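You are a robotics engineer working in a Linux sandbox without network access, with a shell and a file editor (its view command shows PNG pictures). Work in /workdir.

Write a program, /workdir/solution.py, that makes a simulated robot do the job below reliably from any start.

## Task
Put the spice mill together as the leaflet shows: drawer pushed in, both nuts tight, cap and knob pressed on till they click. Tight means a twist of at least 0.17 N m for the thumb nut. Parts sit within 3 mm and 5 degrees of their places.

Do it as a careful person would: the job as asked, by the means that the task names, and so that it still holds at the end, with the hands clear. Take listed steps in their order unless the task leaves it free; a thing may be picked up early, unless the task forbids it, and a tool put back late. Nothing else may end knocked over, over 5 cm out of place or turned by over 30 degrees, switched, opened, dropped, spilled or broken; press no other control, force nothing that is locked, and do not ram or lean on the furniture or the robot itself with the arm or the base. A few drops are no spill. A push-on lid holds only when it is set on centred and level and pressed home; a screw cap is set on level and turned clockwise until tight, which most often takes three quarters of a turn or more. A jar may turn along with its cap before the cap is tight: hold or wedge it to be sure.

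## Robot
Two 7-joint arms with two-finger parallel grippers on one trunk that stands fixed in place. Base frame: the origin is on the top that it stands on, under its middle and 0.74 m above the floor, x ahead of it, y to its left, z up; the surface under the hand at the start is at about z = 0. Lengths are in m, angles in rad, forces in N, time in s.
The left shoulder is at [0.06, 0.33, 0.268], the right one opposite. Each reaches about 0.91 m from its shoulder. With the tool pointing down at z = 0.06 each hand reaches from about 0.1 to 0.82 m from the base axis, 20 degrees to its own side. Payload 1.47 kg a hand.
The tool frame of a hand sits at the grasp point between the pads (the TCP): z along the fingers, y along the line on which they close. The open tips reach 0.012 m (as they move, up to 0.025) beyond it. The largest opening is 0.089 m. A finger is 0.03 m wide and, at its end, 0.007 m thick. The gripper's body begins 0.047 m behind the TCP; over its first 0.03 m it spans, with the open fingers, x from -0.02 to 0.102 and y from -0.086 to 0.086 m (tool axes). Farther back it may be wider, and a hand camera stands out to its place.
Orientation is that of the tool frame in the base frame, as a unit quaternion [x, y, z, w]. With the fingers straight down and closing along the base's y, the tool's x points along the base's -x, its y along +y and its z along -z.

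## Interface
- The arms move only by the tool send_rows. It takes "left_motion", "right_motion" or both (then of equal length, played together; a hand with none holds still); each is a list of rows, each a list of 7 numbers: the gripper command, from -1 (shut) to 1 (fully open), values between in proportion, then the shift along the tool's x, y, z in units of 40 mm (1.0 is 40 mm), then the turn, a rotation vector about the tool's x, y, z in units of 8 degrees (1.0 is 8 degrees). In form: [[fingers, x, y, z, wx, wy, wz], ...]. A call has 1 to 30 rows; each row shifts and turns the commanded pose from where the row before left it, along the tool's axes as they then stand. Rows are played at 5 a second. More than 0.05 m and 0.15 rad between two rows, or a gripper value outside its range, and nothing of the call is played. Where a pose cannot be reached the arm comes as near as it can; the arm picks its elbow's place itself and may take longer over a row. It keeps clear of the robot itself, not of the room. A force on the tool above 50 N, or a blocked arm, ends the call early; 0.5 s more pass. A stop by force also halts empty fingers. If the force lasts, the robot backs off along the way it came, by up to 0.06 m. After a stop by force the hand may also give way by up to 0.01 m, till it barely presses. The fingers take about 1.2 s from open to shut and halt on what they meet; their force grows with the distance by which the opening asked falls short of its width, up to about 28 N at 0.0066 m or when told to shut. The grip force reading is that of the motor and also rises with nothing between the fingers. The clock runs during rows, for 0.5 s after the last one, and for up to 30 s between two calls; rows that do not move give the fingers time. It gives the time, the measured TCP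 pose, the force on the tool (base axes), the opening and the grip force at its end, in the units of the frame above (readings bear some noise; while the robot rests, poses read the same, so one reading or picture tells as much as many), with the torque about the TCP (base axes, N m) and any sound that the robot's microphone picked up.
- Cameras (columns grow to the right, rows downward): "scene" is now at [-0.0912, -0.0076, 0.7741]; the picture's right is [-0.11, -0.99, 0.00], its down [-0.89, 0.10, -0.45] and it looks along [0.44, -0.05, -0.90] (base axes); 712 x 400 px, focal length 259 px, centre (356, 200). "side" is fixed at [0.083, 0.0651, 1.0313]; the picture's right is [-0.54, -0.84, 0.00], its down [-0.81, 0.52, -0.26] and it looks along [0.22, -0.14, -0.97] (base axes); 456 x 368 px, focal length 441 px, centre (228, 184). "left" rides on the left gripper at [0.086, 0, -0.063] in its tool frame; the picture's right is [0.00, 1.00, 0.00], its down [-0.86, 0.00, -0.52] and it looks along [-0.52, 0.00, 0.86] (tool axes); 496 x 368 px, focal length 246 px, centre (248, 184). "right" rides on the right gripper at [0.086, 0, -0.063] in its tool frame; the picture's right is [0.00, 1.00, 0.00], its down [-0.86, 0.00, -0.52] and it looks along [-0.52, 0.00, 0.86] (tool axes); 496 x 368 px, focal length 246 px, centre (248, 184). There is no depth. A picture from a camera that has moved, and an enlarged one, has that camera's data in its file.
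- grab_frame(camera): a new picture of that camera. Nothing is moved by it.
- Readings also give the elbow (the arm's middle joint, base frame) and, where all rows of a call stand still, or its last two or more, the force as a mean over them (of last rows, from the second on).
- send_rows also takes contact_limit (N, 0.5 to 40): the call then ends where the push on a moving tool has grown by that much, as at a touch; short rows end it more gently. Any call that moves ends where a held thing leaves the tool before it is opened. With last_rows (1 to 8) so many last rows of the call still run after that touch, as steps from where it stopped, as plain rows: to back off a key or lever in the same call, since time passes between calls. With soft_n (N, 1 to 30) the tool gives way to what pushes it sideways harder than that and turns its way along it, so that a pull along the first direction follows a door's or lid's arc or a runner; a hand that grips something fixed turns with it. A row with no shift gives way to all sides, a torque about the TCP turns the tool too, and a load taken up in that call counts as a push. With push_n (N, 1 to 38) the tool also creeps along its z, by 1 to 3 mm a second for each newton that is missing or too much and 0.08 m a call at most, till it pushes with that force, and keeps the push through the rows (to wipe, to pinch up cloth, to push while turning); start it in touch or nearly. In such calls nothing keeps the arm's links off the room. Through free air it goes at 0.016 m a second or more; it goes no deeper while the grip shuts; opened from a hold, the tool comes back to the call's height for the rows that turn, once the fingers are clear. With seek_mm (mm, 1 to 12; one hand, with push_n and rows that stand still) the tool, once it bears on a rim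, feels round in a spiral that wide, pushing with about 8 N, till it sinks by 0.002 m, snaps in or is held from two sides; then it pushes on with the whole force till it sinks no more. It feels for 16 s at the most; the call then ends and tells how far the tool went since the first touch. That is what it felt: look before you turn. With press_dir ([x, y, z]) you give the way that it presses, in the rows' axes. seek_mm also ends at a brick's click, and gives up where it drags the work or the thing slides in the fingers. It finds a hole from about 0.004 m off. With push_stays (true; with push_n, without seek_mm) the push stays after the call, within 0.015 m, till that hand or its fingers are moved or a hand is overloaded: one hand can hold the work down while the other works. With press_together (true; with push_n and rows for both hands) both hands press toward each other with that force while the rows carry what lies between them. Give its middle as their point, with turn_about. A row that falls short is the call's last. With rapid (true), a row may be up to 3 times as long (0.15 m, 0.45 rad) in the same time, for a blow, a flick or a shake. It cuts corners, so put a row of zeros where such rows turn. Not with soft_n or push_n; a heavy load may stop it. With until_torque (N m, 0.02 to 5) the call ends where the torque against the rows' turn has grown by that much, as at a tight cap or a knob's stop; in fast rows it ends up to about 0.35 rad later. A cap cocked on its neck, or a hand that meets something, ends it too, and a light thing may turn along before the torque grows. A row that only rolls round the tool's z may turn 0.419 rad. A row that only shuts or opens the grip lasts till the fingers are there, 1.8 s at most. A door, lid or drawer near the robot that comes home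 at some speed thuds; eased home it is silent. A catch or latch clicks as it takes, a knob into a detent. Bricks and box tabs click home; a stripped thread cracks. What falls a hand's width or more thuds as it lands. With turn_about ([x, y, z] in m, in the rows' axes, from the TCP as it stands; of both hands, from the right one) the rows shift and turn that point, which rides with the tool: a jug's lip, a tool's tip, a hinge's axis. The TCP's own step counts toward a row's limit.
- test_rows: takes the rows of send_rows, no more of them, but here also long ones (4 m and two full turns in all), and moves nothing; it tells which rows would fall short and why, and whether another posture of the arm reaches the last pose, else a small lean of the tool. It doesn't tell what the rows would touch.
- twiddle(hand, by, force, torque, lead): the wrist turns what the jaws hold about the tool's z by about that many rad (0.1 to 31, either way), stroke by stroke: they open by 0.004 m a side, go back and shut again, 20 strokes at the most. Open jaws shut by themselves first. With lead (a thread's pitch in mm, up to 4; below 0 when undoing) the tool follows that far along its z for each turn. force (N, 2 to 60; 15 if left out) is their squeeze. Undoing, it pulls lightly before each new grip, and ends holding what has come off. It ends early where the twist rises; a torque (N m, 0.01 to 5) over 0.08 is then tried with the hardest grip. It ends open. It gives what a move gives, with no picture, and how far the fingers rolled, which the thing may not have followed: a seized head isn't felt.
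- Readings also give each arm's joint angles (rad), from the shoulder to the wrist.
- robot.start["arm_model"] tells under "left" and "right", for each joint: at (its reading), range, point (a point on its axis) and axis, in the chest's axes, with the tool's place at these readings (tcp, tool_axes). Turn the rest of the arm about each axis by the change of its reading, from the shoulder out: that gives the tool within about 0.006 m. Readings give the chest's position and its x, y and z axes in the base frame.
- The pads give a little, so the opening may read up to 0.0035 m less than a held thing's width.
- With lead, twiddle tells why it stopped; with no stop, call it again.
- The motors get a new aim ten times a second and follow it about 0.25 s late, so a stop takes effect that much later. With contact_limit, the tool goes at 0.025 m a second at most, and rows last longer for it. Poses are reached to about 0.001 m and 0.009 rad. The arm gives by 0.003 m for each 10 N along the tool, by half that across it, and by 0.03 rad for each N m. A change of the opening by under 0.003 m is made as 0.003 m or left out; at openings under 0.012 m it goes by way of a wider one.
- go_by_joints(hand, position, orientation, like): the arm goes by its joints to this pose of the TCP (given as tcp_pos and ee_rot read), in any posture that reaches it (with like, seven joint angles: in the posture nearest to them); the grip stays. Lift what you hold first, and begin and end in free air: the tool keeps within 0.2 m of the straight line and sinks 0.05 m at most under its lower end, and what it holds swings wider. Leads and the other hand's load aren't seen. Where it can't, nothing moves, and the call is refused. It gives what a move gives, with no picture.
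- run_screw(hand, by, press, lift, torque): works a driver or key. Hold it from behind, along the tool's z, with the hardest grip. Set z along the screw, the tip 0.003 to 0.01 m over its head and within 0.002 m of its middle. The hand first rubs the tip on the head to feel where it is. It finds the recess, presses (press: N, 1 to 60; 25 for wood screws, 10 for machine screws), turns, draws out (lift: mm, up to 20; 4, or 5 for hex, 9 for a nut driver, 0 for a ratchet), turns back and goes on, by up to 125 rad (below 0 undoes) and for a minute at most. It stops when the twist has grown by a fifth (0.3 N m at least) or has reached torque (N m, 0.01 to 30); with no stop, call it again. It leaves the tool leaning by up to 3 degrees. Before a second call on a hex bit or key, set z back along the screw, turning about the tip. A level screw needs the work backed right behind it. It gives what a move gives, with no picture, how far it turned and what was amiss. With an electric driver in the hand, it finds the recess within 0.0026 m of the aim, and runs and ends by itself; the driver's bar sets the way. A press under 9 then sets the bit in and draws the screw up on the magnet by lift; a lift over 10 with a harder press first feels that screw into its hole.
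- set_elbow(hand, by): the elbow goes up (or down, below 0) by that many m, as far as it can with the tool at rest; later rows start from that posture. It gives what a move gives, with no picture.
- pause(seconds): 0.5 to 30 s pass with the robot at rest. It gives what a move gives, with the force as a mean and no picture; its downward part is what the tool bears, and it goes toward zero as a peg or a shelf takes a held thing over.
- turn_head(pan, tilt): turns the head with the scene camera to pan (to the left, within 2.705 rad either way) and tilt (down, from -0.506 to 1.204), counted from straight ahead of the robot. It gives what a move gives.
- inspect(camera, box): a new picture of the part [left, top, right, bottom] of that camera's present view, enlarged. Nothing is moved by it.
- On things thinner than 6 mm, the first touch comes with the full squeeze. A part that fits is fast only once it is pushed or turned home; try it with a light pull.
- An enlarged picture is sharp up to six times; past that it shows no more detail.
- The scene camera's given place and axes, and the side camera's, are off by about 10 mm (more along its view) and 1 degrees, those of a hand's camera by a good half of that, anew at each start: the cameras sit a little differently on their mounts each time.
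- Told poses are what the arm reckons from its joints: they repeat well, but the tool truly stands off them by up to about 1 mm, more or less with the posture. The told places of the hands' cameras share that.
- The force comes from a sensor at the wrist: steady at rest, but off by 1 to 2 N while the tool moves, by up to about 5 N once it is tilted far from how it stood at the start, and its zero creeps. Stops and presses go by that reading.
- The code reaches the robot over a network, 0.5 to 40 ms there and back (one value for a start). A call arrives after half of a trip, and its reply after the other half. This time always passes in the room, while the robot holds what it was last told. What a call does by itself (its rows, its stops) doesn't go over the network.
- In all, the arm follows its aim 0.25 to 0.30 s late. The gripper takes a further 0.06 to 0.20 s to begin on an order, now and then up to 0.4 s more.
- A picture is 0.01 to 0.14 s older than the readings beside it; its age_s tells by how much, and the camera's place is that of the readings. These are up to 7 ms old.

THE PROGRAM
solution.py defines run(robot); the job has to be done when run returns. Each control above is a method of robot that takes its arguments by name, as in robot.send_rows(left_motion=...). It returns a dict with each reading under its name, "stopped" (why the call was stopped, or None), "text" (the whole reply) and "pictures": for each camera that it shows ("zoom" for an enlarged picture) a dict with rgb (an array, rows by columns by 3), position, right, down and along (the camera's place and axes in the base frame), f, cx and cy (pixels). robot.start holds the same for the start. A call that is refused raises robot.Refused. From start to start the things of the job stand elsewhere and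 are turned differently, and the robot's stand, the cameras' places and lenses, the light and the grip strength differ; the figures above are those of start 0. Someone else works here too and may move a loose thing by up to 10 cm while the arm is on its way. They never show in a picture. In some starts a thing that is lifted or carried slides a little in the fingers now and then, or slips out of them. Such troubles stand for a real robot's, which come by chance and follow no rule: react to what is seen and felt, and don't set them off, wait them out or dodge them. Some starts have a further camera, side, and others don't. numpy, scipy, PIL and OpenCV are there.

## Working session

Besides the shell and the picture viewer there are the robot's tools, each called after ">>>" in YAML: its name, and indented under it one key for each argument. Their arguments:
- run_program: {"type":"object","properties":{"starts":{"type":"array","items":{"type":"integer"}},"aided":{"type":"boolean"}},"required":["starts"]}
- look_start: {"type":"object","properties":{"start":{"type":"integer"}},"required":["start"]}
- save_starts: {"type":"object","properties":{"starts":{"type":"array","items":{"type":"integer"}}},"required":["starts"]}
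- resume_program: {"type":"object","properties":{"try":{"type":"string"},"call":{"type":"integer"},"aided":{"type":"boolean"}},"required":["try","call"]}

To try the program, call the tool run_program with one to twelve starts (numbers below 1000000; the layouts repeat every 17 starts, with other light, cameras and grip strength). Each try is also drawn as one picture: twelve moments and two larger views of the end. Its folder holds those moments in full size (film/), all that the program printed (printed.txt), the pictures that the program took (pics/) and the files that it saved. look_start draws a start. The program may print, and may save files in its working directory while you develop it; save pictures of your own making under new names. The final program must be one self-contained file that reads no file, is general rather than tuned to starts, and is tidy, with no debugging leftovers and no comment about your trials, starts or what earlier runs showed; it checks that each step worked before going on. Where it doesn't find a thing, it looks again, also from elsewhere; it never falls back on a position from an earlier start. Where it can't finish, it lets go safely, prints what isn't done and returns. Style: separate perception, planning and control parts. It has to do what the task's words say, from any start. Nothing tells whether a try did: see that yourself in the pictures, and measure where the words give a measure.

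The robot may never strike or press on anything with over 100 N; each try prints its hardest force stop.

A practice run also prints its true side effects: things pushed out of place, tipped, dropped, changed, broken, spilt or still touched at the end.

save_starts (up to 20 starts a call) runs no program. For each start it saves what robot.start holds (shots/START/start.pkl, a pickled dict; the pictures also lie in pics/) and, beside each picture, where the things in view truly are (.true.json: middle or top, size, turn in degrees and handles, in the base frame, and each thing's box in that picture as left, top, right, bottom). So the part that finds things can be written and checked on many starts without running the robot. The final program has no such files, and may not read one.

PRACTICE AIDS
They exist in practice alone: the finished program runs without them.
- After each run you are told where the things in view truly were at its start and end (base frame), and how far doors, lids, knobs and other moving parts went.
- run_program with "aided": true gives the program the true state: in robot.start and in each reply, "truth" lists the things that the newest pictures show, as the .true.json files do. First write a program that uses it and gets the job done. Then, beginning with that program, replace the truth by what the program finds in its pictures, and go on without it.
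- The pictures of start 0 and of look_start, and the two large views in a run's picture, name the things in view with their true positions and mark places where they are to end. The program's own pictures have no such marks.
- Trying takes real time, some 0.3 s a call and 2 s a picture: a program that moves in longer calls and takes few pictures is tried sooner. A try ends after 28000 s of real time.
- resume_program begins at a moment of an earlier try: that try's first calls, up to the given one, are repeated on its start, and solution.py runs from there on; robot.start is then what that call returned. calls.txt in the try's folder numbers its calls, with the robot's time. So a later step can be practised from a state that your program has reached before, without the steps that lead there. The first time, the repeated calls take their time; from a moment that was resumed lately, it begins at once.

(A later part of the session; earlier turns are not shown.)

```bash
cd /workdir; ls; wc -l src/*; dev/L 054_start65 "STEP put the crank" 170 | grep -vE "DRIFT|feel|roll|find " | head -150
```

```text
dev
pics
runs
shots
solution.py
src
start0
    20 src/0_head.py
   260 src/a_geometry.py
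   280 src/b_models.py
   182 src/c_views.py
   278 src/d_finding.py
   230 src/e_survey.py
    91 src/k_kinematics.py
    92 src/l_room.py
    77 src/m_grasps.py
   476 src/n_planner.py
   197 src/o_control.py
   146 src/p_mover.py
   199 src/q_lookout.py
   386 src/r_job.py
  2914 total
[868 1347] STEP put the crank on cpu 209
[868 1347] gripping r t0 az90 o16 [382.5 18. 178.3]
[874 1358] mill 0.68 moved [-0.6 -0.4 0.1] E[1.9 -2. -0.5] dyaw 0.0
[877 1365] shut 7.3 179.0
[891 1380] examine crank 0.72 at [388.1 -268. 28.3] E[1.1 -1. 3.3] tilt 1.0/0 dyaw 0.3 merit 55 2.0s
[891 1380] plan mount w22 take(r t1 az87 o38 [379.3 -229.1 45.1]) leave(r t0 az75 o34 [381.8 17.6 179.]) c1.2 4.6s
[897 1391] confirm crank 0.88 at [387.8 -268.3 27.7] E[0.8 -1.3 2.7] tilt 0.4/0 dyaw 0.3 len 350 moved [-0.3 -0.3 -0.6]
[900 1398] shut 22.7
[907 1405] load crank 0.84 at [382.2 -21.9 229.8] E[0.2 -0.9 1.8] tilt 0.5/0 dyaw 0.3 moved [-0. -0.1 2.2] [-0.2 0.3 0.8]
[909 1407] mill 0.74 moved [-0.7 -0.1 -0.] E[1.2 -2. -0.5] dyaw -0.0
[927 1430] mill 0.49 moved [0.8 -0.3 0.] E[2. -2.4 -0.5] dyaw 0.0 1.5s
[927 1430] inspect crank 0.77 case-frame [-2. -0.7 141.2] E[1.1 -0.8 3.3] tilt 2.4/3 dyaw -0.3
[927 1430] inspect spindle 0.77 case-frame [0.1 -0.2 51.] E[2. -2.3 -0.5] tilt 0.3/0 yaw 180.0
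[927 1430] STEP press the cap on till it clicks cpu 223
[937 1445] uneven 0.015 frontal 0.77
[937 1445] uneven 0.028 frontal 0.77
[937 1445] examine cap 0.82 at [416.8 -375.1 8.] E[1.8 -0.1 0.] merit 12 1.4s
[937 1445] plan mount w20 take(r t0 az-12 o36 [416.8 -375.1 27.5]) leave(r t0 az90 o32 [382.1 17.9 189.]) c1.2
[943 1454] confirm cap 0.42 at [416.8 -375.3 8.] E[1.8 -0.3 -0.] len 88 moved [-0. -0.1 -0.]
[946 1461] shut 19.9
[953 1469] load cap 0.91 at [382.5 17.5 230.7] E[0.5 1.5 3.7] tilt 0.6/0 moved [-0.4 0.5 -3.4] [-0.7 0.3 -0.7] 1.8s
[955 1472] mill 0.73 moved [-0.2 0.3 -0.1] E[1.8 -2.1 -0.5] dyaw -0.1
[1035 1552] load cap 0.75 at [383.6 17.1 230.9] E[0.6 1.1 3.9] tilt 3.1/0 moved [-0. 0.2 0.2] [3.6 -0.9 -4.8] 2.0s
[1037 1555] mill 0.69 moved [-0.1 -0.1 0.] E[1.7 -2.3 -0.5] dyaw -0.0 1.1s
[1117 1636] load cap 0.63 at [382.9 18. 230.8] E[0.9 2. 3.8] tilt 2.9/0 moved [0. 0.1 0.1] [0.2 0.1 0.] 4.0s
[1119 1641] mill 0.71 moved [-0.1 -0.1 -0.] E[1.6 -1.4 -0.5] dyaw -0.1 1.2s
[1192 1716] PRINT Trying to press the cap on till it clicks: the cap does not go into its place.
[1242 1768] uneven 0.017 frontal 0.77
[1242 1768] uneven 0.036 frontal 0.77
[1242 1768] examine cap 0.83 at [416.8 -375.1 8.] E[1.8 -0.1 0.] merit 12 2.3s
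[1242 1768] plan mount w20 take(r t0 az-10 o36 [416.8 -375.1 27.5]) leave(r t0 az90 o32 [381.6 17.9 189.]) c1.2 1.4s
[1247 1778] confirm cap 0.42 at [416.4 -375. 8.] E[1.4 0. -0.] len 88 moved [-0.3 0.1 -0.]
[1250 1785] shut 19.6
[1257 1792] load cap 0.94 at [382.6 17.2 231.5] E[0.6 1.2 4.5] tilt 2.0/0 moved [-0.5 0.7 -4.1] [-0.5 2. -1.] 2.3s
[1259 1796] mill 0.65 moved [0.2 -0.4 0.1] E[1.8 -1.8 -0.5] dyaw -0.0 1.1s
[1310 1846] load cap 0.93 at [382.5 16.8 230.9] E[0.5 0.8 3.9] tilt 3.7/1 moved [-0.3 0.2 0.5] [0. 1.6 -0.3] 2.5s
[1312 1849] mill 0.70 moved [0.1 -0.1 -0.] E[1.8 -1.8 -0.5] dyaw -0.0 1.0s
[1363 1899] load cap 0.75 at [382.8 17.3 230.4] E[1.8 1.3 3.4] tilt 3.5/0 moved [0. 0.2 0.3] [0. -0.1 -0.]
[1365 1901] mill 0.71 moved [-0.1 -0.1 -0.1] E[1.7 -1.9 -0.5] dyaw -0.1
[1409 1945] PRINT Trying to press the cap on till it clicks: the cap does not go into its place.
[1458 1993] uneven 0.019 frontal 0.77
[1458 1993] uneven 0.036 frontal 0.77
[1458 1993] examine cap 0.82 at [416.6 -374.7 8.] E[1.6 0.3 0.] merit 12 1.7s
[1458 1993] plan mount w20 take(r t0 az-13 o36 [416.6 -374.7 27.5]) leave(r t0 az90 o32 [381.8 17.3 189.]) c1.2 1.2s
[1463 2002] confirm cap 0.41 at [416.7 -374.8 8.] E[1.7 0.2 -0.] len 88 moved [0.1 -0.1 -0.]
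[1466 2008] shut 19.6
[1473 2016] load cap 0.80 at [382.7 17.3 229.9] E[0.7 1.3 2.9] tilt 15.3/0 moved [-0.8 0.2 -2.5] [-0.6 -15.1 -0.1]
[1475 2018] mill 0.73 moved [-0.2 -0. -0.] E[1.6 -2. -0.5] dyaw -0.1
[1475 2018] PRINT Trying to press the cap on till it clicks: there is no room for the hand.
[1522 2063] uneven 0.023 frontal 0.78
[1522 2063] uneven 0.031 frontal 0.75
[1522 2063] examine cap 0.80 at [416.9 -374.4 11.4] E[1.9 0.6 3.4] tilt 1.1/0 merit 26 1.7s
[1522 2063] plan mount w20 take(r t1 az-4 o36 [417.2 -374.1 30.9]) leave(r t0 az90 o32 [381.6 17.3 189.]) c1.2 1.4s
[1527 2072] confirm cap 0.81 at [416.6 -374.3 11.5] E[1.6 0.7 3.5] tilt 1.4/0 len 86 moved [-0.3 0.1 0.]
[1530 2079] shut 19.6
[1537 2087] load cap 0.62 at [382.1 17.5 227.2] E[0.1 1.5 3.2] tilt 0.1/1 moved [0. -0. 0.1] [0. 0.1 -0.] 2.9s
[1539 2091] mill 0.72 moved [0. -0. -0.] E[1.6 -2. -0.5] dyaw -0.1
[1590 2140] load cap 0.61 at [381.7 17.3 226.9] E[-0.3 1.3 3.9] tilt 0.4/1 moved [0. 0. 0.1] [-0. 0.1 -0.] 1.8s
[1592 2143] mill 0.76 moved [-0. 0.1 0.] E[1.6 -1.9 -0.5] dyaw -0.1
[1643 2191] load cap 0.75 at [383. 16.8 227.7] E[1. 1.8 3.7] tilt 0.3/1 moved [-0.1 1.2 -0.6] [-0.3 0.1 2.4] 1.5s
[1645 2194] mill 0.73 moved [0.1 -0.1 -0.] E[1.7 -2. -0.5] dyaw -0.1
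[1689 2238] PRINT Trying to press the cap on till it clicks: the cap does not go into its place.
[1738 2284] uneven 0.022 frontal 0.77
[1738 2284] uneven 0.028 frontal 0.75
[1738 2284] examine cap 0.82 at [417.6 -374.2 11.3] E[1.6 -0.2 3.3] tilt 1.3/0 merit 27 1.5s
[1738 2284] plan mount w20 take(r t1 az-12 o36 [417.7 -373.8 30.8]) leave(r t0 az90 o32 [381.8 17.2 189.]) c1.2 1.4s
[1743 2293] confirm cap 0.79 at [417.1 -374.1 11.5] E[1.1 -0.1 3.5] tilt 1.5/0 len 88 moved [-0.5 0.1 0.2]
[1746 2300] shut 19.9
[1753 2308] load cap 0.76 at [383. 17.5 227.9] E[1. 1.5 3.9] tilt 0.2/1 moved [0. 1.2 0.3] [0.1 0.3 2.4] 2.4s
[1755 2311] mill 0.71 moved [0.1 -0.1 -0.] E[1.8 -2.1 -0.5] dyaw -0.1
[1835 2392] load cap 0.75 at [382.7 17.5 227.2] E[0.7 0.5 3.2] tilt 0.2/1 moved [0. 0. 0.4] [-0.1 0. -0.]
[1837 2393] mill 0.69 moved [-0.4 -0.1 0.] E[1.4 -2.2 -0.5] dyaw -0.1
[1861 2421] HEARD snap
[1865 2426] STEP press the knob on till it clicks cpu 302
[1881 2445] examine knob 0.72 at [196. 86. 31.9] E[0. -2. -0.1] merit 23 3.4s
[1881 2445] plan mount w30 take(l t0 az-65 o46 [196. 86. 60.1]) leave(l t2 az-45 o42 [380. -65.4 200.]) c1.1 1.8s
[1888 2456] confirm knob 0.39 at [196.2 86.1 31.9] E[0.2 -1.9 -0.1] len 151 moved [0.2 0.1 -0.]
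[1891 2463] shut 30.0
[1898 2469] load knob 0.75 at [380.1 -65.2 241.3] E[1.1 -1.2 1.3] tilt 2.0/3 moved [-0.3 -0.6 -1.2] [0.3 1.7 4.4]
[1900 2471] mill 0.65 moved [-0.7 1.1 0.1] E[0.7 -1.1 -0.5] dyaw -0.0
[1980 2549] load knob 0.70 at [380. -64.3 241.4] E[1. -1.3 1.4] tilt 2.1/2 moved [-0.1 0.1 -0.8] [-0.1 0.1 -0.]
[1982 2551] mill 0.73 moved [-0.3 0.7 0.] E[0.4 -0.4 -0.5] dyaw -0.0
[2033 2601] load knob 0.69 at [380.3 -65.3 240.] E[0.3 -0.3 -0.] tilt 2.2/6 moved [0.1 0. 1.7] [0.2 -0.1 -0.]
[2035 2603] mill 0.74 moved [0. 0.4 0.] E[0.4 0. -0.5] dyaw 0.0
[2079 2649] PRINT Trying to press the knob on till it clicks: the knob does not go into its place.
[2136 2709] examine knob 0.72 at [197.6 81.3 31.9] E[-0.4 -2.7 -0.1] merit 23 3.1s
[2136 2709] plan mount w30 take(l t0 az-61 o46 [197.6 81.3 60.1]) leave(l t2 az-45 o42 [379.2 -63.1 200.]) c1.1 1.4s
[2141 2717] confirm knob 0.37 at [197.8 81.6 31.9] E[-0.2 -2.4 -0.1] len 152 moved [0.2 0.3 0.]
[2144 2724] shut 29.7
[2151 2730] load knob 0.75 at [379.1 -62.5 241.] E[1.1 -1.5 1.] tilt 2.8/3 moved [-0.7 -0.5 -1.4] [0.5 -0.2 3.2] 1.0s
[2153 2733] mill 0.72 moved [-0.1 0.1 -0.] E[0.4 0.1 -0.5] dyaw -0.0 1.0s
[2171 2759] mill 0.63 moved [0.2 0.1 -0.] E[0.5 0.1 -0.5] dyaw -0.0 1.6s
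[2171 2759] inspect knob 0.22 case-frame [80.1 -2.6 139.] E[182.3 -73. 147.1] tilt 3.2/73
[2171 2759] inspect crank 0.22 case-frame [-2.3 0.1 131.4] E[-5.2 1.7 -7.6] tilt 3.9/2 dyaw -7.4
[2181 2773] mill 0.51 moved [-0.4 -0.5 -0.] E[0.2 -0.3 -0.5] dyaw -0.1 1.5s
[2181 2773] inspect knob 0.35 case-frame [80.1 -1.6 149.4] E[182.2 -73.2 157.4] tilt 2.4/73
[2181 2773] inspect crank 0.35 case-frame [-2.1 0.5 131.7] E[-5.6 0.9 -7.7] tilt 4.5/2 dyaw -8.2
[2181 2773] PRINT Trying to press the knob on till it clicks: the knob is not seen at its place.
[2226 2822] examine knob 0.82 at [196.2 10.1 26.1] E[0.2 -0.9 2.1] tilt 73.2/73 merit 30 2.2s
[2240 2843] examine knob 0.77 at [196.8 9.9 26.1] E[0.8 -1.1 2.1] tilt 73.0/73 merit 29 1.8s
[2240 2843] plan mount w30 take(r t28 az160 o46 [212.5 4.2 42.8]) leave(r t42 az47 o42 [387.8 -56.9 184.4]) c1.9 5.4s
[2246 2856] confirm knob 0.53 at [197.6 10.6 26.1] E[1.6 -0.4 2.1] tilt 72.9/73 len 165 moved [0.8 0.7 0.1]
[2249 2863] shut 29.7
[2257 2873] load knob 0.79 at [380. -65.5 230.6] E[1. 0.5 2.6] tilt 4.5/5 moved [0.4 0.1 0.5] [0.3 -0.3 -0.4]
[2259 2874] mill 0.29 moved [-1.9 -1.9 0.5] E[-1.8 -2.3 -0.5] dyaw 0.4
[2259 2874] PRINT Trying to press the knob on till it clicks: the mill is no longer where it was.
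[2312 2938] examine knob 0.82 at [194. 9.3 25.6] E[0. -1.7 1.6] tilt 70.3/70 merit 30 2.0s
[2312 2938] plan mount w30 take(l t25 az162 o46 [210.7 3.8 46.6]) leave(l t41 az61 o42 [387.1 -52.6 187.5]) c2.0 5.9s
[2318 2953] confirm knob 0.84 at [193.9 10.2 25.5] E[-0.1 -0.8 1.5] tilt 70.3/70 len 164 moved [-0.1 0.9 -0.1]
[2321 2960] shut 29.7
[2330 2973] load knob 0.85 at [380.1 -64.6 230.1] E[0.1 1.4 0.1] tilt 4.6/4 moved [0.4 -0.2 0.5] [0.3 -0.2 -0.3]
[2332 2975] mill 0.53 moved [0.1 0.2 -0.] E[0.5 0.2 -0.5] dyaw -0.1
[2410 3051] load knob 0.84 at [379.7 -64.4 230.1] E[-0.3 1.6 0.1] tilt 4.5/4 moved [-0. -0.2 0.1] [0. -0.3 -0.]
[2412 3053] mill 0.46 moved [0. 0.2 -0.] E[0.5 0.4 -0.5] dyaw -0.1
[2463 3103] load knob 0.84 at [380.2 -64.9 230.2] E[0.2 1.1 0.2] tilt 4.3/3 moved [-0.1 0. 0.] [-0.1 -0.4 -0.]
[2465 3105] mill 0.40 moved [-0.1 -0. -0.] E[0.4 0.4 -0.5] dyaw -0.1
[2512 3153] PRINT Trying to press the knob on till it clicks: the knob does not go into its place.
[2569 3218] examine knob 0.84 at [194.6 7.3 25.8] E[0.6 -0.7 1.8] tilt 71.8/71 merit 30 2.1s
[2569 3218] plan mount w30 take(l t27 az162 o46 [211.8 1.6 46.4]) leave(l t41 az61 o42 [387.2 -52.1 187.5]) c2.1 5.4s
[2574 3231] confirm knob 0.87 at [194.8 8. 25.6] E[0.8 0. 1.6] tilt 72.0/71 len 165 moved [0.2 0.7 -0.2]
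[2577 3238] shut 29.7
[2586 3252] load knob 0.87 at [380.5 -64.6 229.6] E[-0.5 0.4 -0.4] tilt 5.0/4 moved [0.9 0.2 0.9] [0.1 0.2 -0.1]
[2588 3254] mill 0.44 moved [0.2 0. 0.] E[0.7 0.5 -0.5] dyaw -0.1
[2639 3305] load knob 0.86 at [379.7 -64. 230.] E[-0.3 1. -0.] tilt 4.6/3 moved [-0. -0.5 0.1] [0.2 -0.2 -0.2]
[2641 3306] mill 0.48 moved [-0. 0.2 -0.] E[0.7 0.6 -0.5] dyaw -0.1
[2692 3358] load knob 0.86 at [380.1 -63.9 229.7] E[0.1 1.1 -0.3] tilt 4.3/3 moved [-0.1 -0.1 -0.] [-0. -0.3 0.]
[2694 3359] mill 0.44 moved [0.1 0.1 0.] E[0.8 0.7 -0.5] dyaw -0.1
[2738 3405] PRINT Trying to press the knob on till it clicks: the knob does not go into its place.
[2794 3468] examine knob 0.83 at [194.7 6.3 25.8] E[0.7 -0.7 1.8] tilt 71.6/71 merit 29 2.2s
[2794 3468] plan mount w30 take(l t27 az162 o46 [211.9 0.7 46.5]) leave(l t41 az61 o42 [387.5 -51.9 187.5]) c2.1 8.4s
[2799 3484] confirm knob 0.85 at [194.6 7.3 25.7] E[0.6 0.3 1.7] tilt 71.7/71 len 165 moved [-0.1 1. -0.1]
[2802 3491] shut 29.7
[2811 3504] load knob 0.86 at [380.3 -63.8 229.] E[0.3 1.2 -0.] tilt 4.5/4 moved [0.9 -0. 1.1] [-0.1 -0. 0.1]
[2813 3506] mill 0.42 moved [0. 0.1 -0.] E[0.8 0.8 -0.5] dyaw -0.1
[2864 3556] load knob 0.85 at [380.3 -63.7 229.4] E[0.3 1.3 0.4] tilt 4.3/3 moved [-0. -0.1 0.1] [0.1 -0.2 -0.1]
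[2866 3558] mill 0.44 moved [0. 0. -0.] E[0.8 0.8 -0.5] dyaw -0.1
[2917 3608] load knob 0.86 at [380.4 -64.3 229.6] E[-0.6 0.7 -0.4] tilt 4.0/3 moved [-0.1 -0.3 0.] [-0. -0.2 0.]
[2919 3610] mill 0.46 moved [-0.2 0.1 0.] E[0.6 1. -0.5] dyaw -0.1
[2963 3656] PRINT Trying to press the knob on till it clicks: the knob does not go into its place.
[2980 3686] PRINT Not done: press the knob on till it clicks
[2980 3686] END cpu 412
```

```bash
cd /workdir; cat src/q_lookout.py src/c_views.py
```

```text
# ======================================================================================
# Control: looking
# ======================================================================================
SEEN, SURE = 0.4, 0.55  # the agreements from which a thing counts as seen: where it is expected, and where it is not
HEAD_TILT = 1.12


class Lookout:
    """Takes the cameras where they are needed, and keeps the scene up to date."""

    def __init__(self, rig, mover):
        self.rig, self.mover, self.planner, self.scene = rig, mover, mover.planner, mover.scene
        self.mill_lost, self.set_ups, self.is_set_up = False, 0, False

    def overview(self, overlooks):
        """Wide views of the table: the head's, then the hands'."""
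        for hand in self.rig.hands.values():
            self.mover.park(hand)
        views = [self.rig.head_view(HEAD_TILT)]
        for side, overlook in itertools.product(SIDES, overlooks):
            self.mover.travel(self.planner.in_the_open(side, *overlook))
            views.append(self.rig.wide_view(side))
        return views

    def hand_at_viewpoint(self, thing, earlier, sides):
        """Bring a hand to where it sees the thing; a viewpoint that it does not get to is ruled out by the mover."""
        for _ in range(4):
            with contextlib.suppress(NoWay):
                return self.mover.travel(self.planner.viewpoint(thing, earlier, sides))
        return None

    def close_views(self, thing, margin, sides=(SIDES, SIDES), shown=None):
        views = []
        for choice in sides:
            if hand := self.hand_at_viewpoint(thing, [view.pose.p for view in views], choice):
                views.append(hand.look((shown or thing).corners, margin))
        if not views:
            raise NoWay(f"no camera can get near the {thing.kind.name}")
        return views

    def calibrate(self, hand):
        """Learn how the hand's camera sits, from its own fingers."""
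        before, tries = dict(vars(hand.camera)), []
        for stance in filter(None, (self.planner.over_board(hand.side, along) for along in (0.2, 0.11, 0.27))):
            self.mover.travel(stance)
            sightings = []
            for opening in (55 * MM, 20 * MM):
                hand.set_opening(opening)
                fingers = Thing.of(Kind("fingers", finger_mesh(hand.opening), (0, 0, 0), 15), hand.pose)
                view = hand.look(fingers.corners, 3 * MM)
                view.body = []
                sightings.append((fingers, view))
            vars(hand.camera).update(before)
            tries.append((calibrate_on_fingers(hand.camera, sightings), dict(vars(hand.camera))))
            if tries[-1][0] > 0.72:
                break
        vars(hand.camera).update(max(tries, key=lambda entry: entry[0], default=(0, before))[1])

    def set_up(self):
        """Find what stands on the table, and correct the cameras by it."""
        scene, hands = self.scene, list(self.rig.hands.values())
        scene.forget()
        for camera in [self.rig.head] + [hand.camera for hand in hands]:
            camera.forget()
        self.set_ups += 1
        head, *views = wide = self.overview(OVERLOOKS[:self.set_ups])
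        frame = list(scene.fixed)
        board = self.required(find_board(views, frame), "board")
        balance_colours(wide, [board], BOARD_TINT, frame)
        scene.fixed.append(board)
        for hand in hands[::-1]:
            self.calibrate(hand)
        case = self.required(find_level(CASE, views, scene.things), "case")
        scene.mill.append(case)
        board.pose = self.required(find_level(CUTTING_BOARD, views, frame + [case], [board.middle]), "board").pose
        aim_camera(head, [case, board], frame)
        scene.fixed += filter(None, find_surroundings(board, wide, scene.things))

        close = self.close_views(case, 15 * MM, [["left"], ["left"], ["right"], ["right"]])
        doubt = level_doubt(0.01, 0.05)
        adjust([(case, close + views, doubt, 0.6 * MM), (board, views, doubt, 0.6 * MM)], scene.things, 8 * MM,
               [hand.camera for hand in hands])
        face_case(case, close, scene.without(case))
        self.required(agreement(case, close, scene.things)[0] > SEEN, "case")
        adjust([(thing, [head], np.repeat([0.3 * MM, 0.001], 3), 0.3 * MM) for thing in (case, board)], scene.things,
               6 * MM, [self.rig.head])
        adjust([(thing, wide, doubt, 0.5 * MM) for thing in scene.fixed[len(frame):]], scene.things, 6 * MM)
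        self.find_parts(wide)
        self.is_set_up = True
        if scene.missing():
            self.review(2)

    @staticmethod
    def required(found, name):
        if not found:
            raise Setback(f"the {name} was not found")
        return found

    def find_parts(self, views, thorough=False, barred=()):
        """Look in the views for the parts that are not accounted for, but not where the barred ones seemed to be."""
        for kind in sorted(self.scene.missing(), key=SEARCH_ORDER.index):
            thing = find_part(kind, views, self.scene.things, thorough, barred)
            if thing and agreement(thing, views, self.scene.things)[0] > 0.3:
                self.scene.loose.append(thing)

    def take_stock(self):
        """Look the table over again, and from more places if a part is missing."""
        if self.is_set_up:
            self.review(1)
            if self.scene.missing():
                self.review(2)

    def review(self, places, barred=()):
        """Look from so many places with each hand: follow the mill, forget what is gone, find what is missing."""
        scene, views = self.scene, self.overview(OVERLOOKS[:places])
        mill = scene.whole_mill()
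        adjust([(mill, views, level_doubt(5 * MM, 0.05), 0.5 * MM)], scene.fixed, 6 * MM)
        if self.mill_lost or agreement(mill, views, scene.fixed + scene.loose)[0] < SEEN:
            mill = self.required(find_level(mill.kind, views, scene.fixed), "mill")
            face_case(mill, views, scene.fixed)
            scene.move_mill(mill.pose)
            self.mill_lost = False
        shares = [agreement(thing, views, scene.things) for thing in scene.loose]
        scene.loose = [thing for thing, (share, length) in zip(scene.loose, shares) if share > SEEN or length < 0.02]
        self.find_parts(views, places > 1, barred)

    def examine(self, thing):
        """Fit a loose part from close by; forget it if it is not there."""
        try:
            views = self.close_views(thing, 12 * MM + 0.5 * thing.kind.radius)
            share = refit_part(thing, views, self.scene.without(thing))
        except NoWay:
            share = 0.0
        if share < SEEN:
            self.scene.loose.remove(thing)
        return share >= SEEN

    def get(self, kind, near):
        """A loose part of the kind, seen from close by. If there is none it is sought, each time from more places."""
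        barred = []
        for search in range(5):
            if search:
                self.review(search, barred if search < 4 else ())
            for thing in sorted((t for t in self.scene.loose if t.kind is kind), key=lambda t: norm(t.middle - near)):
                seeming = copy.copy(thing)
                if self.examine(thing):
                    return thing
                barred.append(seeming)
        raise Missing(f"the {kind.name} was not found")

    def confirm(self, hand, thing):
        """See from the hand that is about to take a part that it is still there, and just where."""
        view, others, before = hand.look(thing.corners, 10 * MM), self.scene.without(thing), thing.pose
        is_level = abs(before.R[2, 2]) > 0.9999
        doubt = level_doubt(MM, 0.02) if is_level else doubt_about(thing, thing.middle, [0.7 * MM] * 3, [0.02] * 3)
        adjust([(thing, [view], doubt, 0.2 * MM)], others, 2 * MM)
        share, length = agreement(thing, [view], others)
        if share < 0.55 * SEEN and length > 0.02:
            self.scene.loose.remove(thing)
            raise Setback(f"the {thing.kind.name} is no longer where it was")

    def check_load(self, hand):
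        """See how the part lies in the fingers."""
        held = hand.held
        if refit_load(held, hand.pose, hand.look(held.corners, 8 * MM), self.scene.things) < 0.7 * SEEN:
            raise Setback(f"the {held.kind.name} does not lie well in the fingers")
        hand.load = Thing.of(held.kind, hand.pose.inverse() * held.pose)

    def follow_mill(self, mill, views, others, least=SEEN):
        share = refit_mill(mill, views, self.scene.fixed + self.scene.loose + others)
        if share < least:
            self.mill_lost = True
            raise Setback("the mill is no longer where it was")
        if share >= SEEN:
            self.scene.move_mill(mill.pose)

    def check_mill(self, hand):
        """See from this hand just where the mill stands, if enough of it is in sight."""
        mill, held = self.scene.whole_mill(), [hand.held] if hand.load else []
        view = hand.look(mill.corners, 0)
        if agreement(mill, [view], self.scene.fixed + self.scene.loose + held)[1] > 0.25:
            self.follow_mill(mill, [view], held, 0.75 * SEEN)

    def inspect_mill(self, *parts):
        """Fit parts of the mill anew, against the rest of it. Returns the agreement of the first."""
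        scene, rest = self.scene, self.scene.whole_mill(but=parts[0])
        views = self.close_views(parts[0], 0, shown=scene.whole_mill())
        apart = [] if parts[0] is scene.case else [parts[0]]
        self.follow_mill(rest, views, apart)
        for view in views:
            steady(view, rest, scene.fixed + scene.loose + apart)
        for thing in parts:
            if thing.kind is DRAWER:
                refit_drawer(thing, scene.case, views, scene.without(thing))
            elif thing.kind is SPINDLE:
                adjust([(thing, views, np.r_[[0.2 * MM] * 3, 0.03, 0.03, 1e-3], 0.15 * MM)], scene.things, 4 * MM)
            elif thing.kind is not CASE:
                refit_mounted(thing, views, scene.without(thing))
        return agreement(parts[0], views, scene.things)[0]
# ======================================================================================
# Perception: pictures, and fitting shapes to their edges
# ======================================================================================
class Camera:
    """What is known of one camera: how it sits off its told place, and its colour cast."""

    def __init__(self, shift, lean):
        self.doubt = np.repeat([shift, lean], 3)
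        self.forget()

    def forget(self):
        self.correction, self.expected, self.covariance = np.zeros(6), np.zeros(6), np.diag(self.doubt ** 2)
        self.cast = np.ones(3, np.float32)


class View:
    """A picture with its camera, and the parts of the robot that may stand in it."""

    def __init__(self, camera, told, focal, centre, rgb, body):
        self.camera, self.told, self.focal, self.centre = camera, told, focal, centre
        self.rgb, self.body = rgb, body

    @classmethod
    def of(cls, camera, tiles, body):
        """One view from rows of enlarged pictures that adjoin."""
        rgb, first = np.vstack([np.hstack([tile["rgb"] for tile in row]) for row in tiles]), tiles[0][0]
        told = Pose(first["position"], orthonormal(np.array([first[k] for k in ("right", "down", "along")]).T))
        return cls(camera, told, float(first["f"]), np.array([first["cx"], first["cy"]]) - 0.5, rgb, body)

    @property
    def pose(self):
        return self.told * Pose().stepped(self.camera.correction)

    def project(self, points):
        seen = self.pose.local(points)
        return seen[..., :2] / np.maximum(seen[..., 2:], 1e-3) * self.focal + self.centre

    def contains(self, pixels, border=0):
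        size = np.array(self.rgb.shape[1::-1])
        return ((pixels >= border) & (pixels <= size - 1 - border)).all(-1)

    def pixel_at(self, point):
        return max(self.pose.local(point)[2], 0.02) / self.focal

    def around(self, points, margin, pixel):
        """The part of this view that shows the points, with pixels no finer than asked; or None."""
        corners = self.project((np.reshape(points, (-1, 1, 3)) + CUBE * margin * 0.7).reshape(-1, 3))
        size = np.array(self.rgb.shape[1::-1])
        low, high = (np.clip(c, 0, size).astype(int) for c in (corners.min(0), corners.max(0)))
        scale = min(1.0, self.pixel_at(np.reshape(points, (-1, 3)).mean(0)) / pixel)
        if (high - low).min() * scale < 12:
            return None
        rgb = self.rgb[low[1]:high[1], low[0]:high[0]].astype(np.float32)
        rgb = cv2.resize(rgb, None, fx=scale, fy=scale, interpolation=cv2.INTER_AREA)
        return View(self.camera, self.told, self.focal * scale, (self.centre - low + 0.5) * scale - 0.5, rgb, self.body)

    def tones(self):
        """The picture in a scale that makes edges alike in light and shade."""
        return cv2.GaussianBlur(np.sqrt(self.rgb.astype(np.float32) / 255), (0, 0), 0.8)

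    def edges(self):
        """The strength of the edge at each pixel, and the direction across it."""
        gx, gy = (cv2.Sobel(self.tones, -1, *order, scale=1 / 8) for order in ((1, 0), (0, 1)))
        xx, xy, yy = dots(gx, gx), dots(gx, gy), dots(gy, gy)
        return np.clip((np.sqrt(xx + yy) - 0.006) / 0.02, 0, 1), np.arctan2(2 * xy, xx - yy) / 2

    def near_edge(self):
        return cv2.dilate((self.edges()[0] > 0.5).astype(np.uint8), np.ones((5, 5)))

    def read(self, layer, points):
        """What a layer of the picture's size holds at the points, and which of them are in the picture."""
        pixels = np.rint(self.project(points)).astype(int)
        inside = self.contains(pixels)
        return layer[pixels[:, 1] * inside, pixels[:, 0] * inside].astype(np.float32), inside

    def meets(self, points, things):
        return met_behind(self.pose.p, points, [*things, *self.body])

    def shows(self, points, things):
        return self.contains(self.project(points), 3) & (self.meets(points, things)[0] > -1.5 * MM)

    def nearest_edges(self, points, tangents, reach):
        """Offsets in pixels to the edges next to the points, their strength, and pixels per metre of shift."""
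        pixels, pose = self.project(points), self.pose
        along = self.project(points + 0.01 * tangents) - pixels
        along /= np.linalg.norm(along, axis=1, keepdims=True) + 1e-12
        across = along[:, ::-1] * [-1, 1]
        steps = np.arange(-reach - 2, reach + 3)
        line = pixels[:, None] + across[:, None] * steps[:, None]
        profile = sum(cv2.remap(self.tones, (line + along[:, None] * aside).astype(np.float32), None,
                                cv2.INTER_LINEAR, borderMode=cv2.BORDER_REPLICATE) for aside in (-1.5, 0, 1.5)) / 3
        slope = np.linalg.norm(profile[:, 2:] - profile[:, :-2], axis=2) / 2
        peaks = (slope[:, 1:-1] >= slope[:, :-2]) & (slope[:, 1:-1] > slope[:, 2:])
        merit = peaks * np.minimum(slope[:, 1:-1], 0.04) * np.exp(-0.5 * (steps[2:-2] / (0.6 * reach)) ** 2)
        best, rows = merit.argmax(1), np.arange(len(points))
        a, b, c = (slope[rows, best + k] for k in range(3))
        offsets = steps[2:-2][best] + np.clip(0.5 * (a - c) / np.minimum(a - 2 * b + c, -1e-9), -0.5, 0.5)
        strength = np.clip((b - 0.005) / 0.015, 0, 1) * (merit.max(1) > 0)
        seen = pose.local(points)
        rates = np.c_[across, -dots(across, seen[:, :2]) / seen[:, 2]] * self.focal / seen[:, 2:]
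        return offsets, strength, rates @ pose.R.T


def edge_evidence(view, thing, others, reach):
    """The thing's edges that a view shows: places, lengths, and what nearest_edges tells of them."""
    points, tangents, lengths = thing.mesh.outline(thing.pose.local(view.pose.p), thing.mesh.samples)
    points, tangents = thing.pose(points), tangents @ thing.pose.R.T
    shown = view.shows(points, others)
    if not shown.any():
        return None
    return points[shown], lengths[shown], *view.nearest_edges(points[shown], tangents[shown], reach)


def edge_equations(view, thing, others, reach, shake):
    """Normal equations for the step of the thing's pose that brings its edges onto those in the view."""
    evidence = edge_evidence(view, thing, others, reach)
    if evidence is None:
        return np.zeros((6, 6)), np.zeros(6)
    points, lengths, offsets, strength, rates = evidence
    spread = max(0.35 * reach, 0.2 * MM / view.pixel_at(thing.middle))
    weights = strength * lengths / (6 * MM) / (1 + (offsets / spread) ** 2) ** 2 / spread ** 2
    jacobian = np.c_[rates, cross(points - thing.pose.p, rates)]
    H, b = jacobian.T @ (jacobian * weights[:, None]), jacobian.T @ (weights * offsets)
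    shake = shake if np.ndim(shake) else np.diag(np.repeat([shake, 2 * shake], 3) ** 2)
    softened = np.linalg.inv(np.eye(6) + H @ shake)
    return softened @ H, softened @ b


def stages(doubt):
    """Pixel sizes and reaches that close in on edges which are off by up to the doubt."""
    pixels = [p * MM for p in (4, 2, 1, 0.5) if p * MM < doubt / 2]
    return [(pixel, (5, 4, 3)) for pixel in pixels] + [(0.25 * MM, (4, 3, 3, 2))]


def adjust(sightings, others, doubt, cameras=()):
    """Move things, and the given cameras on their mounts, till the edges agree with the views.

    A sighting is a thing, its views, the doubts of its pose (six numbers or a covariance) and how far
    the cameras may shake against it. Returns the covariance of the first thing's pose.
    """
    expected = [thing.pose for thing, *_ in sightings]
    doubts = [sighting[2] for sighting in sightings] + [camera.covariance for camera in cameras]
    prior = block_diag(*(np.linalg.inv(d if np.ndim(d) == 2 else np.diag(np.square(d))) for d in doubts))
    slots = np.eye(len(prior)).reshape(-1, 6, len(prior))
    for pixel, reaches in stages(doubt):
        crops = [[view.around(thing.corners, 10 * pixel + 2 * MM, pixel) for view in views]
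                 for thing, views, *_ in sightings]
        for reach in reaches:
            moved = [pose.step_to(thing.pose) for pose, (thing, *_) in zip(expected, sightings)]
            H, b = prior.copy(), -prior @ np.concatenate(moved + [c.correction - c.expected for c in cameras])
            for k, (thing, _, _, shake) in enumerate(sightings):
                for view in filter(None, crops[k]):
                    h, g = edge_equations(view, thing, [t for t in others if t is not thing], reach, shake)
                    slot = slots[k]
                    if view.camera in cameras:
                        R, arm = view.pose.R, thing.pose.p - view.pose.p
                        carried = np.block([[R, cross(R.T, arm).T], [np.zeros((3, 3)), R]])
                        slot = slot - carried @ slots[len(sightings) + cameras.index(view.camera)]
                    H, b = H + slot.T @ h @ slot, b + slot.T @ g
            steps = np.linalg.solve(H, b).reshape(-1, 6)
            for (thing, *_), step in zip(sightings, steps):
                thing.pose = thing.pose.stepped(step)
            for camera, step in zip(cameras, steps[len(sightings):]):
                camera.correction = camera.correction + step
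    covariances = slots @ np.linalg.inv(H) @ slots.transpose(0, 2, 1)
    for camera, covariance in zip(cameras, covariances[len(sightings):]):
        camera.expected, camera.covariance = camera.correction, covariance
    return covariances[0]


def agreement(thing, views, others, pixel=0.5 * MM):
    """The share of the thing's visible edges that the views bear out, and the length of these edges."""
    found = total = 0.0
    for view in filter(None, (v.around(thing.corners, 6 * MM, pixel) for v in views)):
        evidence = edge_evidence(view, thing, [t for t in others if t is not thing], 3)
        if evidence:
            _, lengths, offsets, strength, _ = evidence
            found += lengths @ (strength * np.exp(-0.5 * (offsets / 1.2) ** 2))
            total += lengths.sum()
    return found / max(total, 1e-9), total
```

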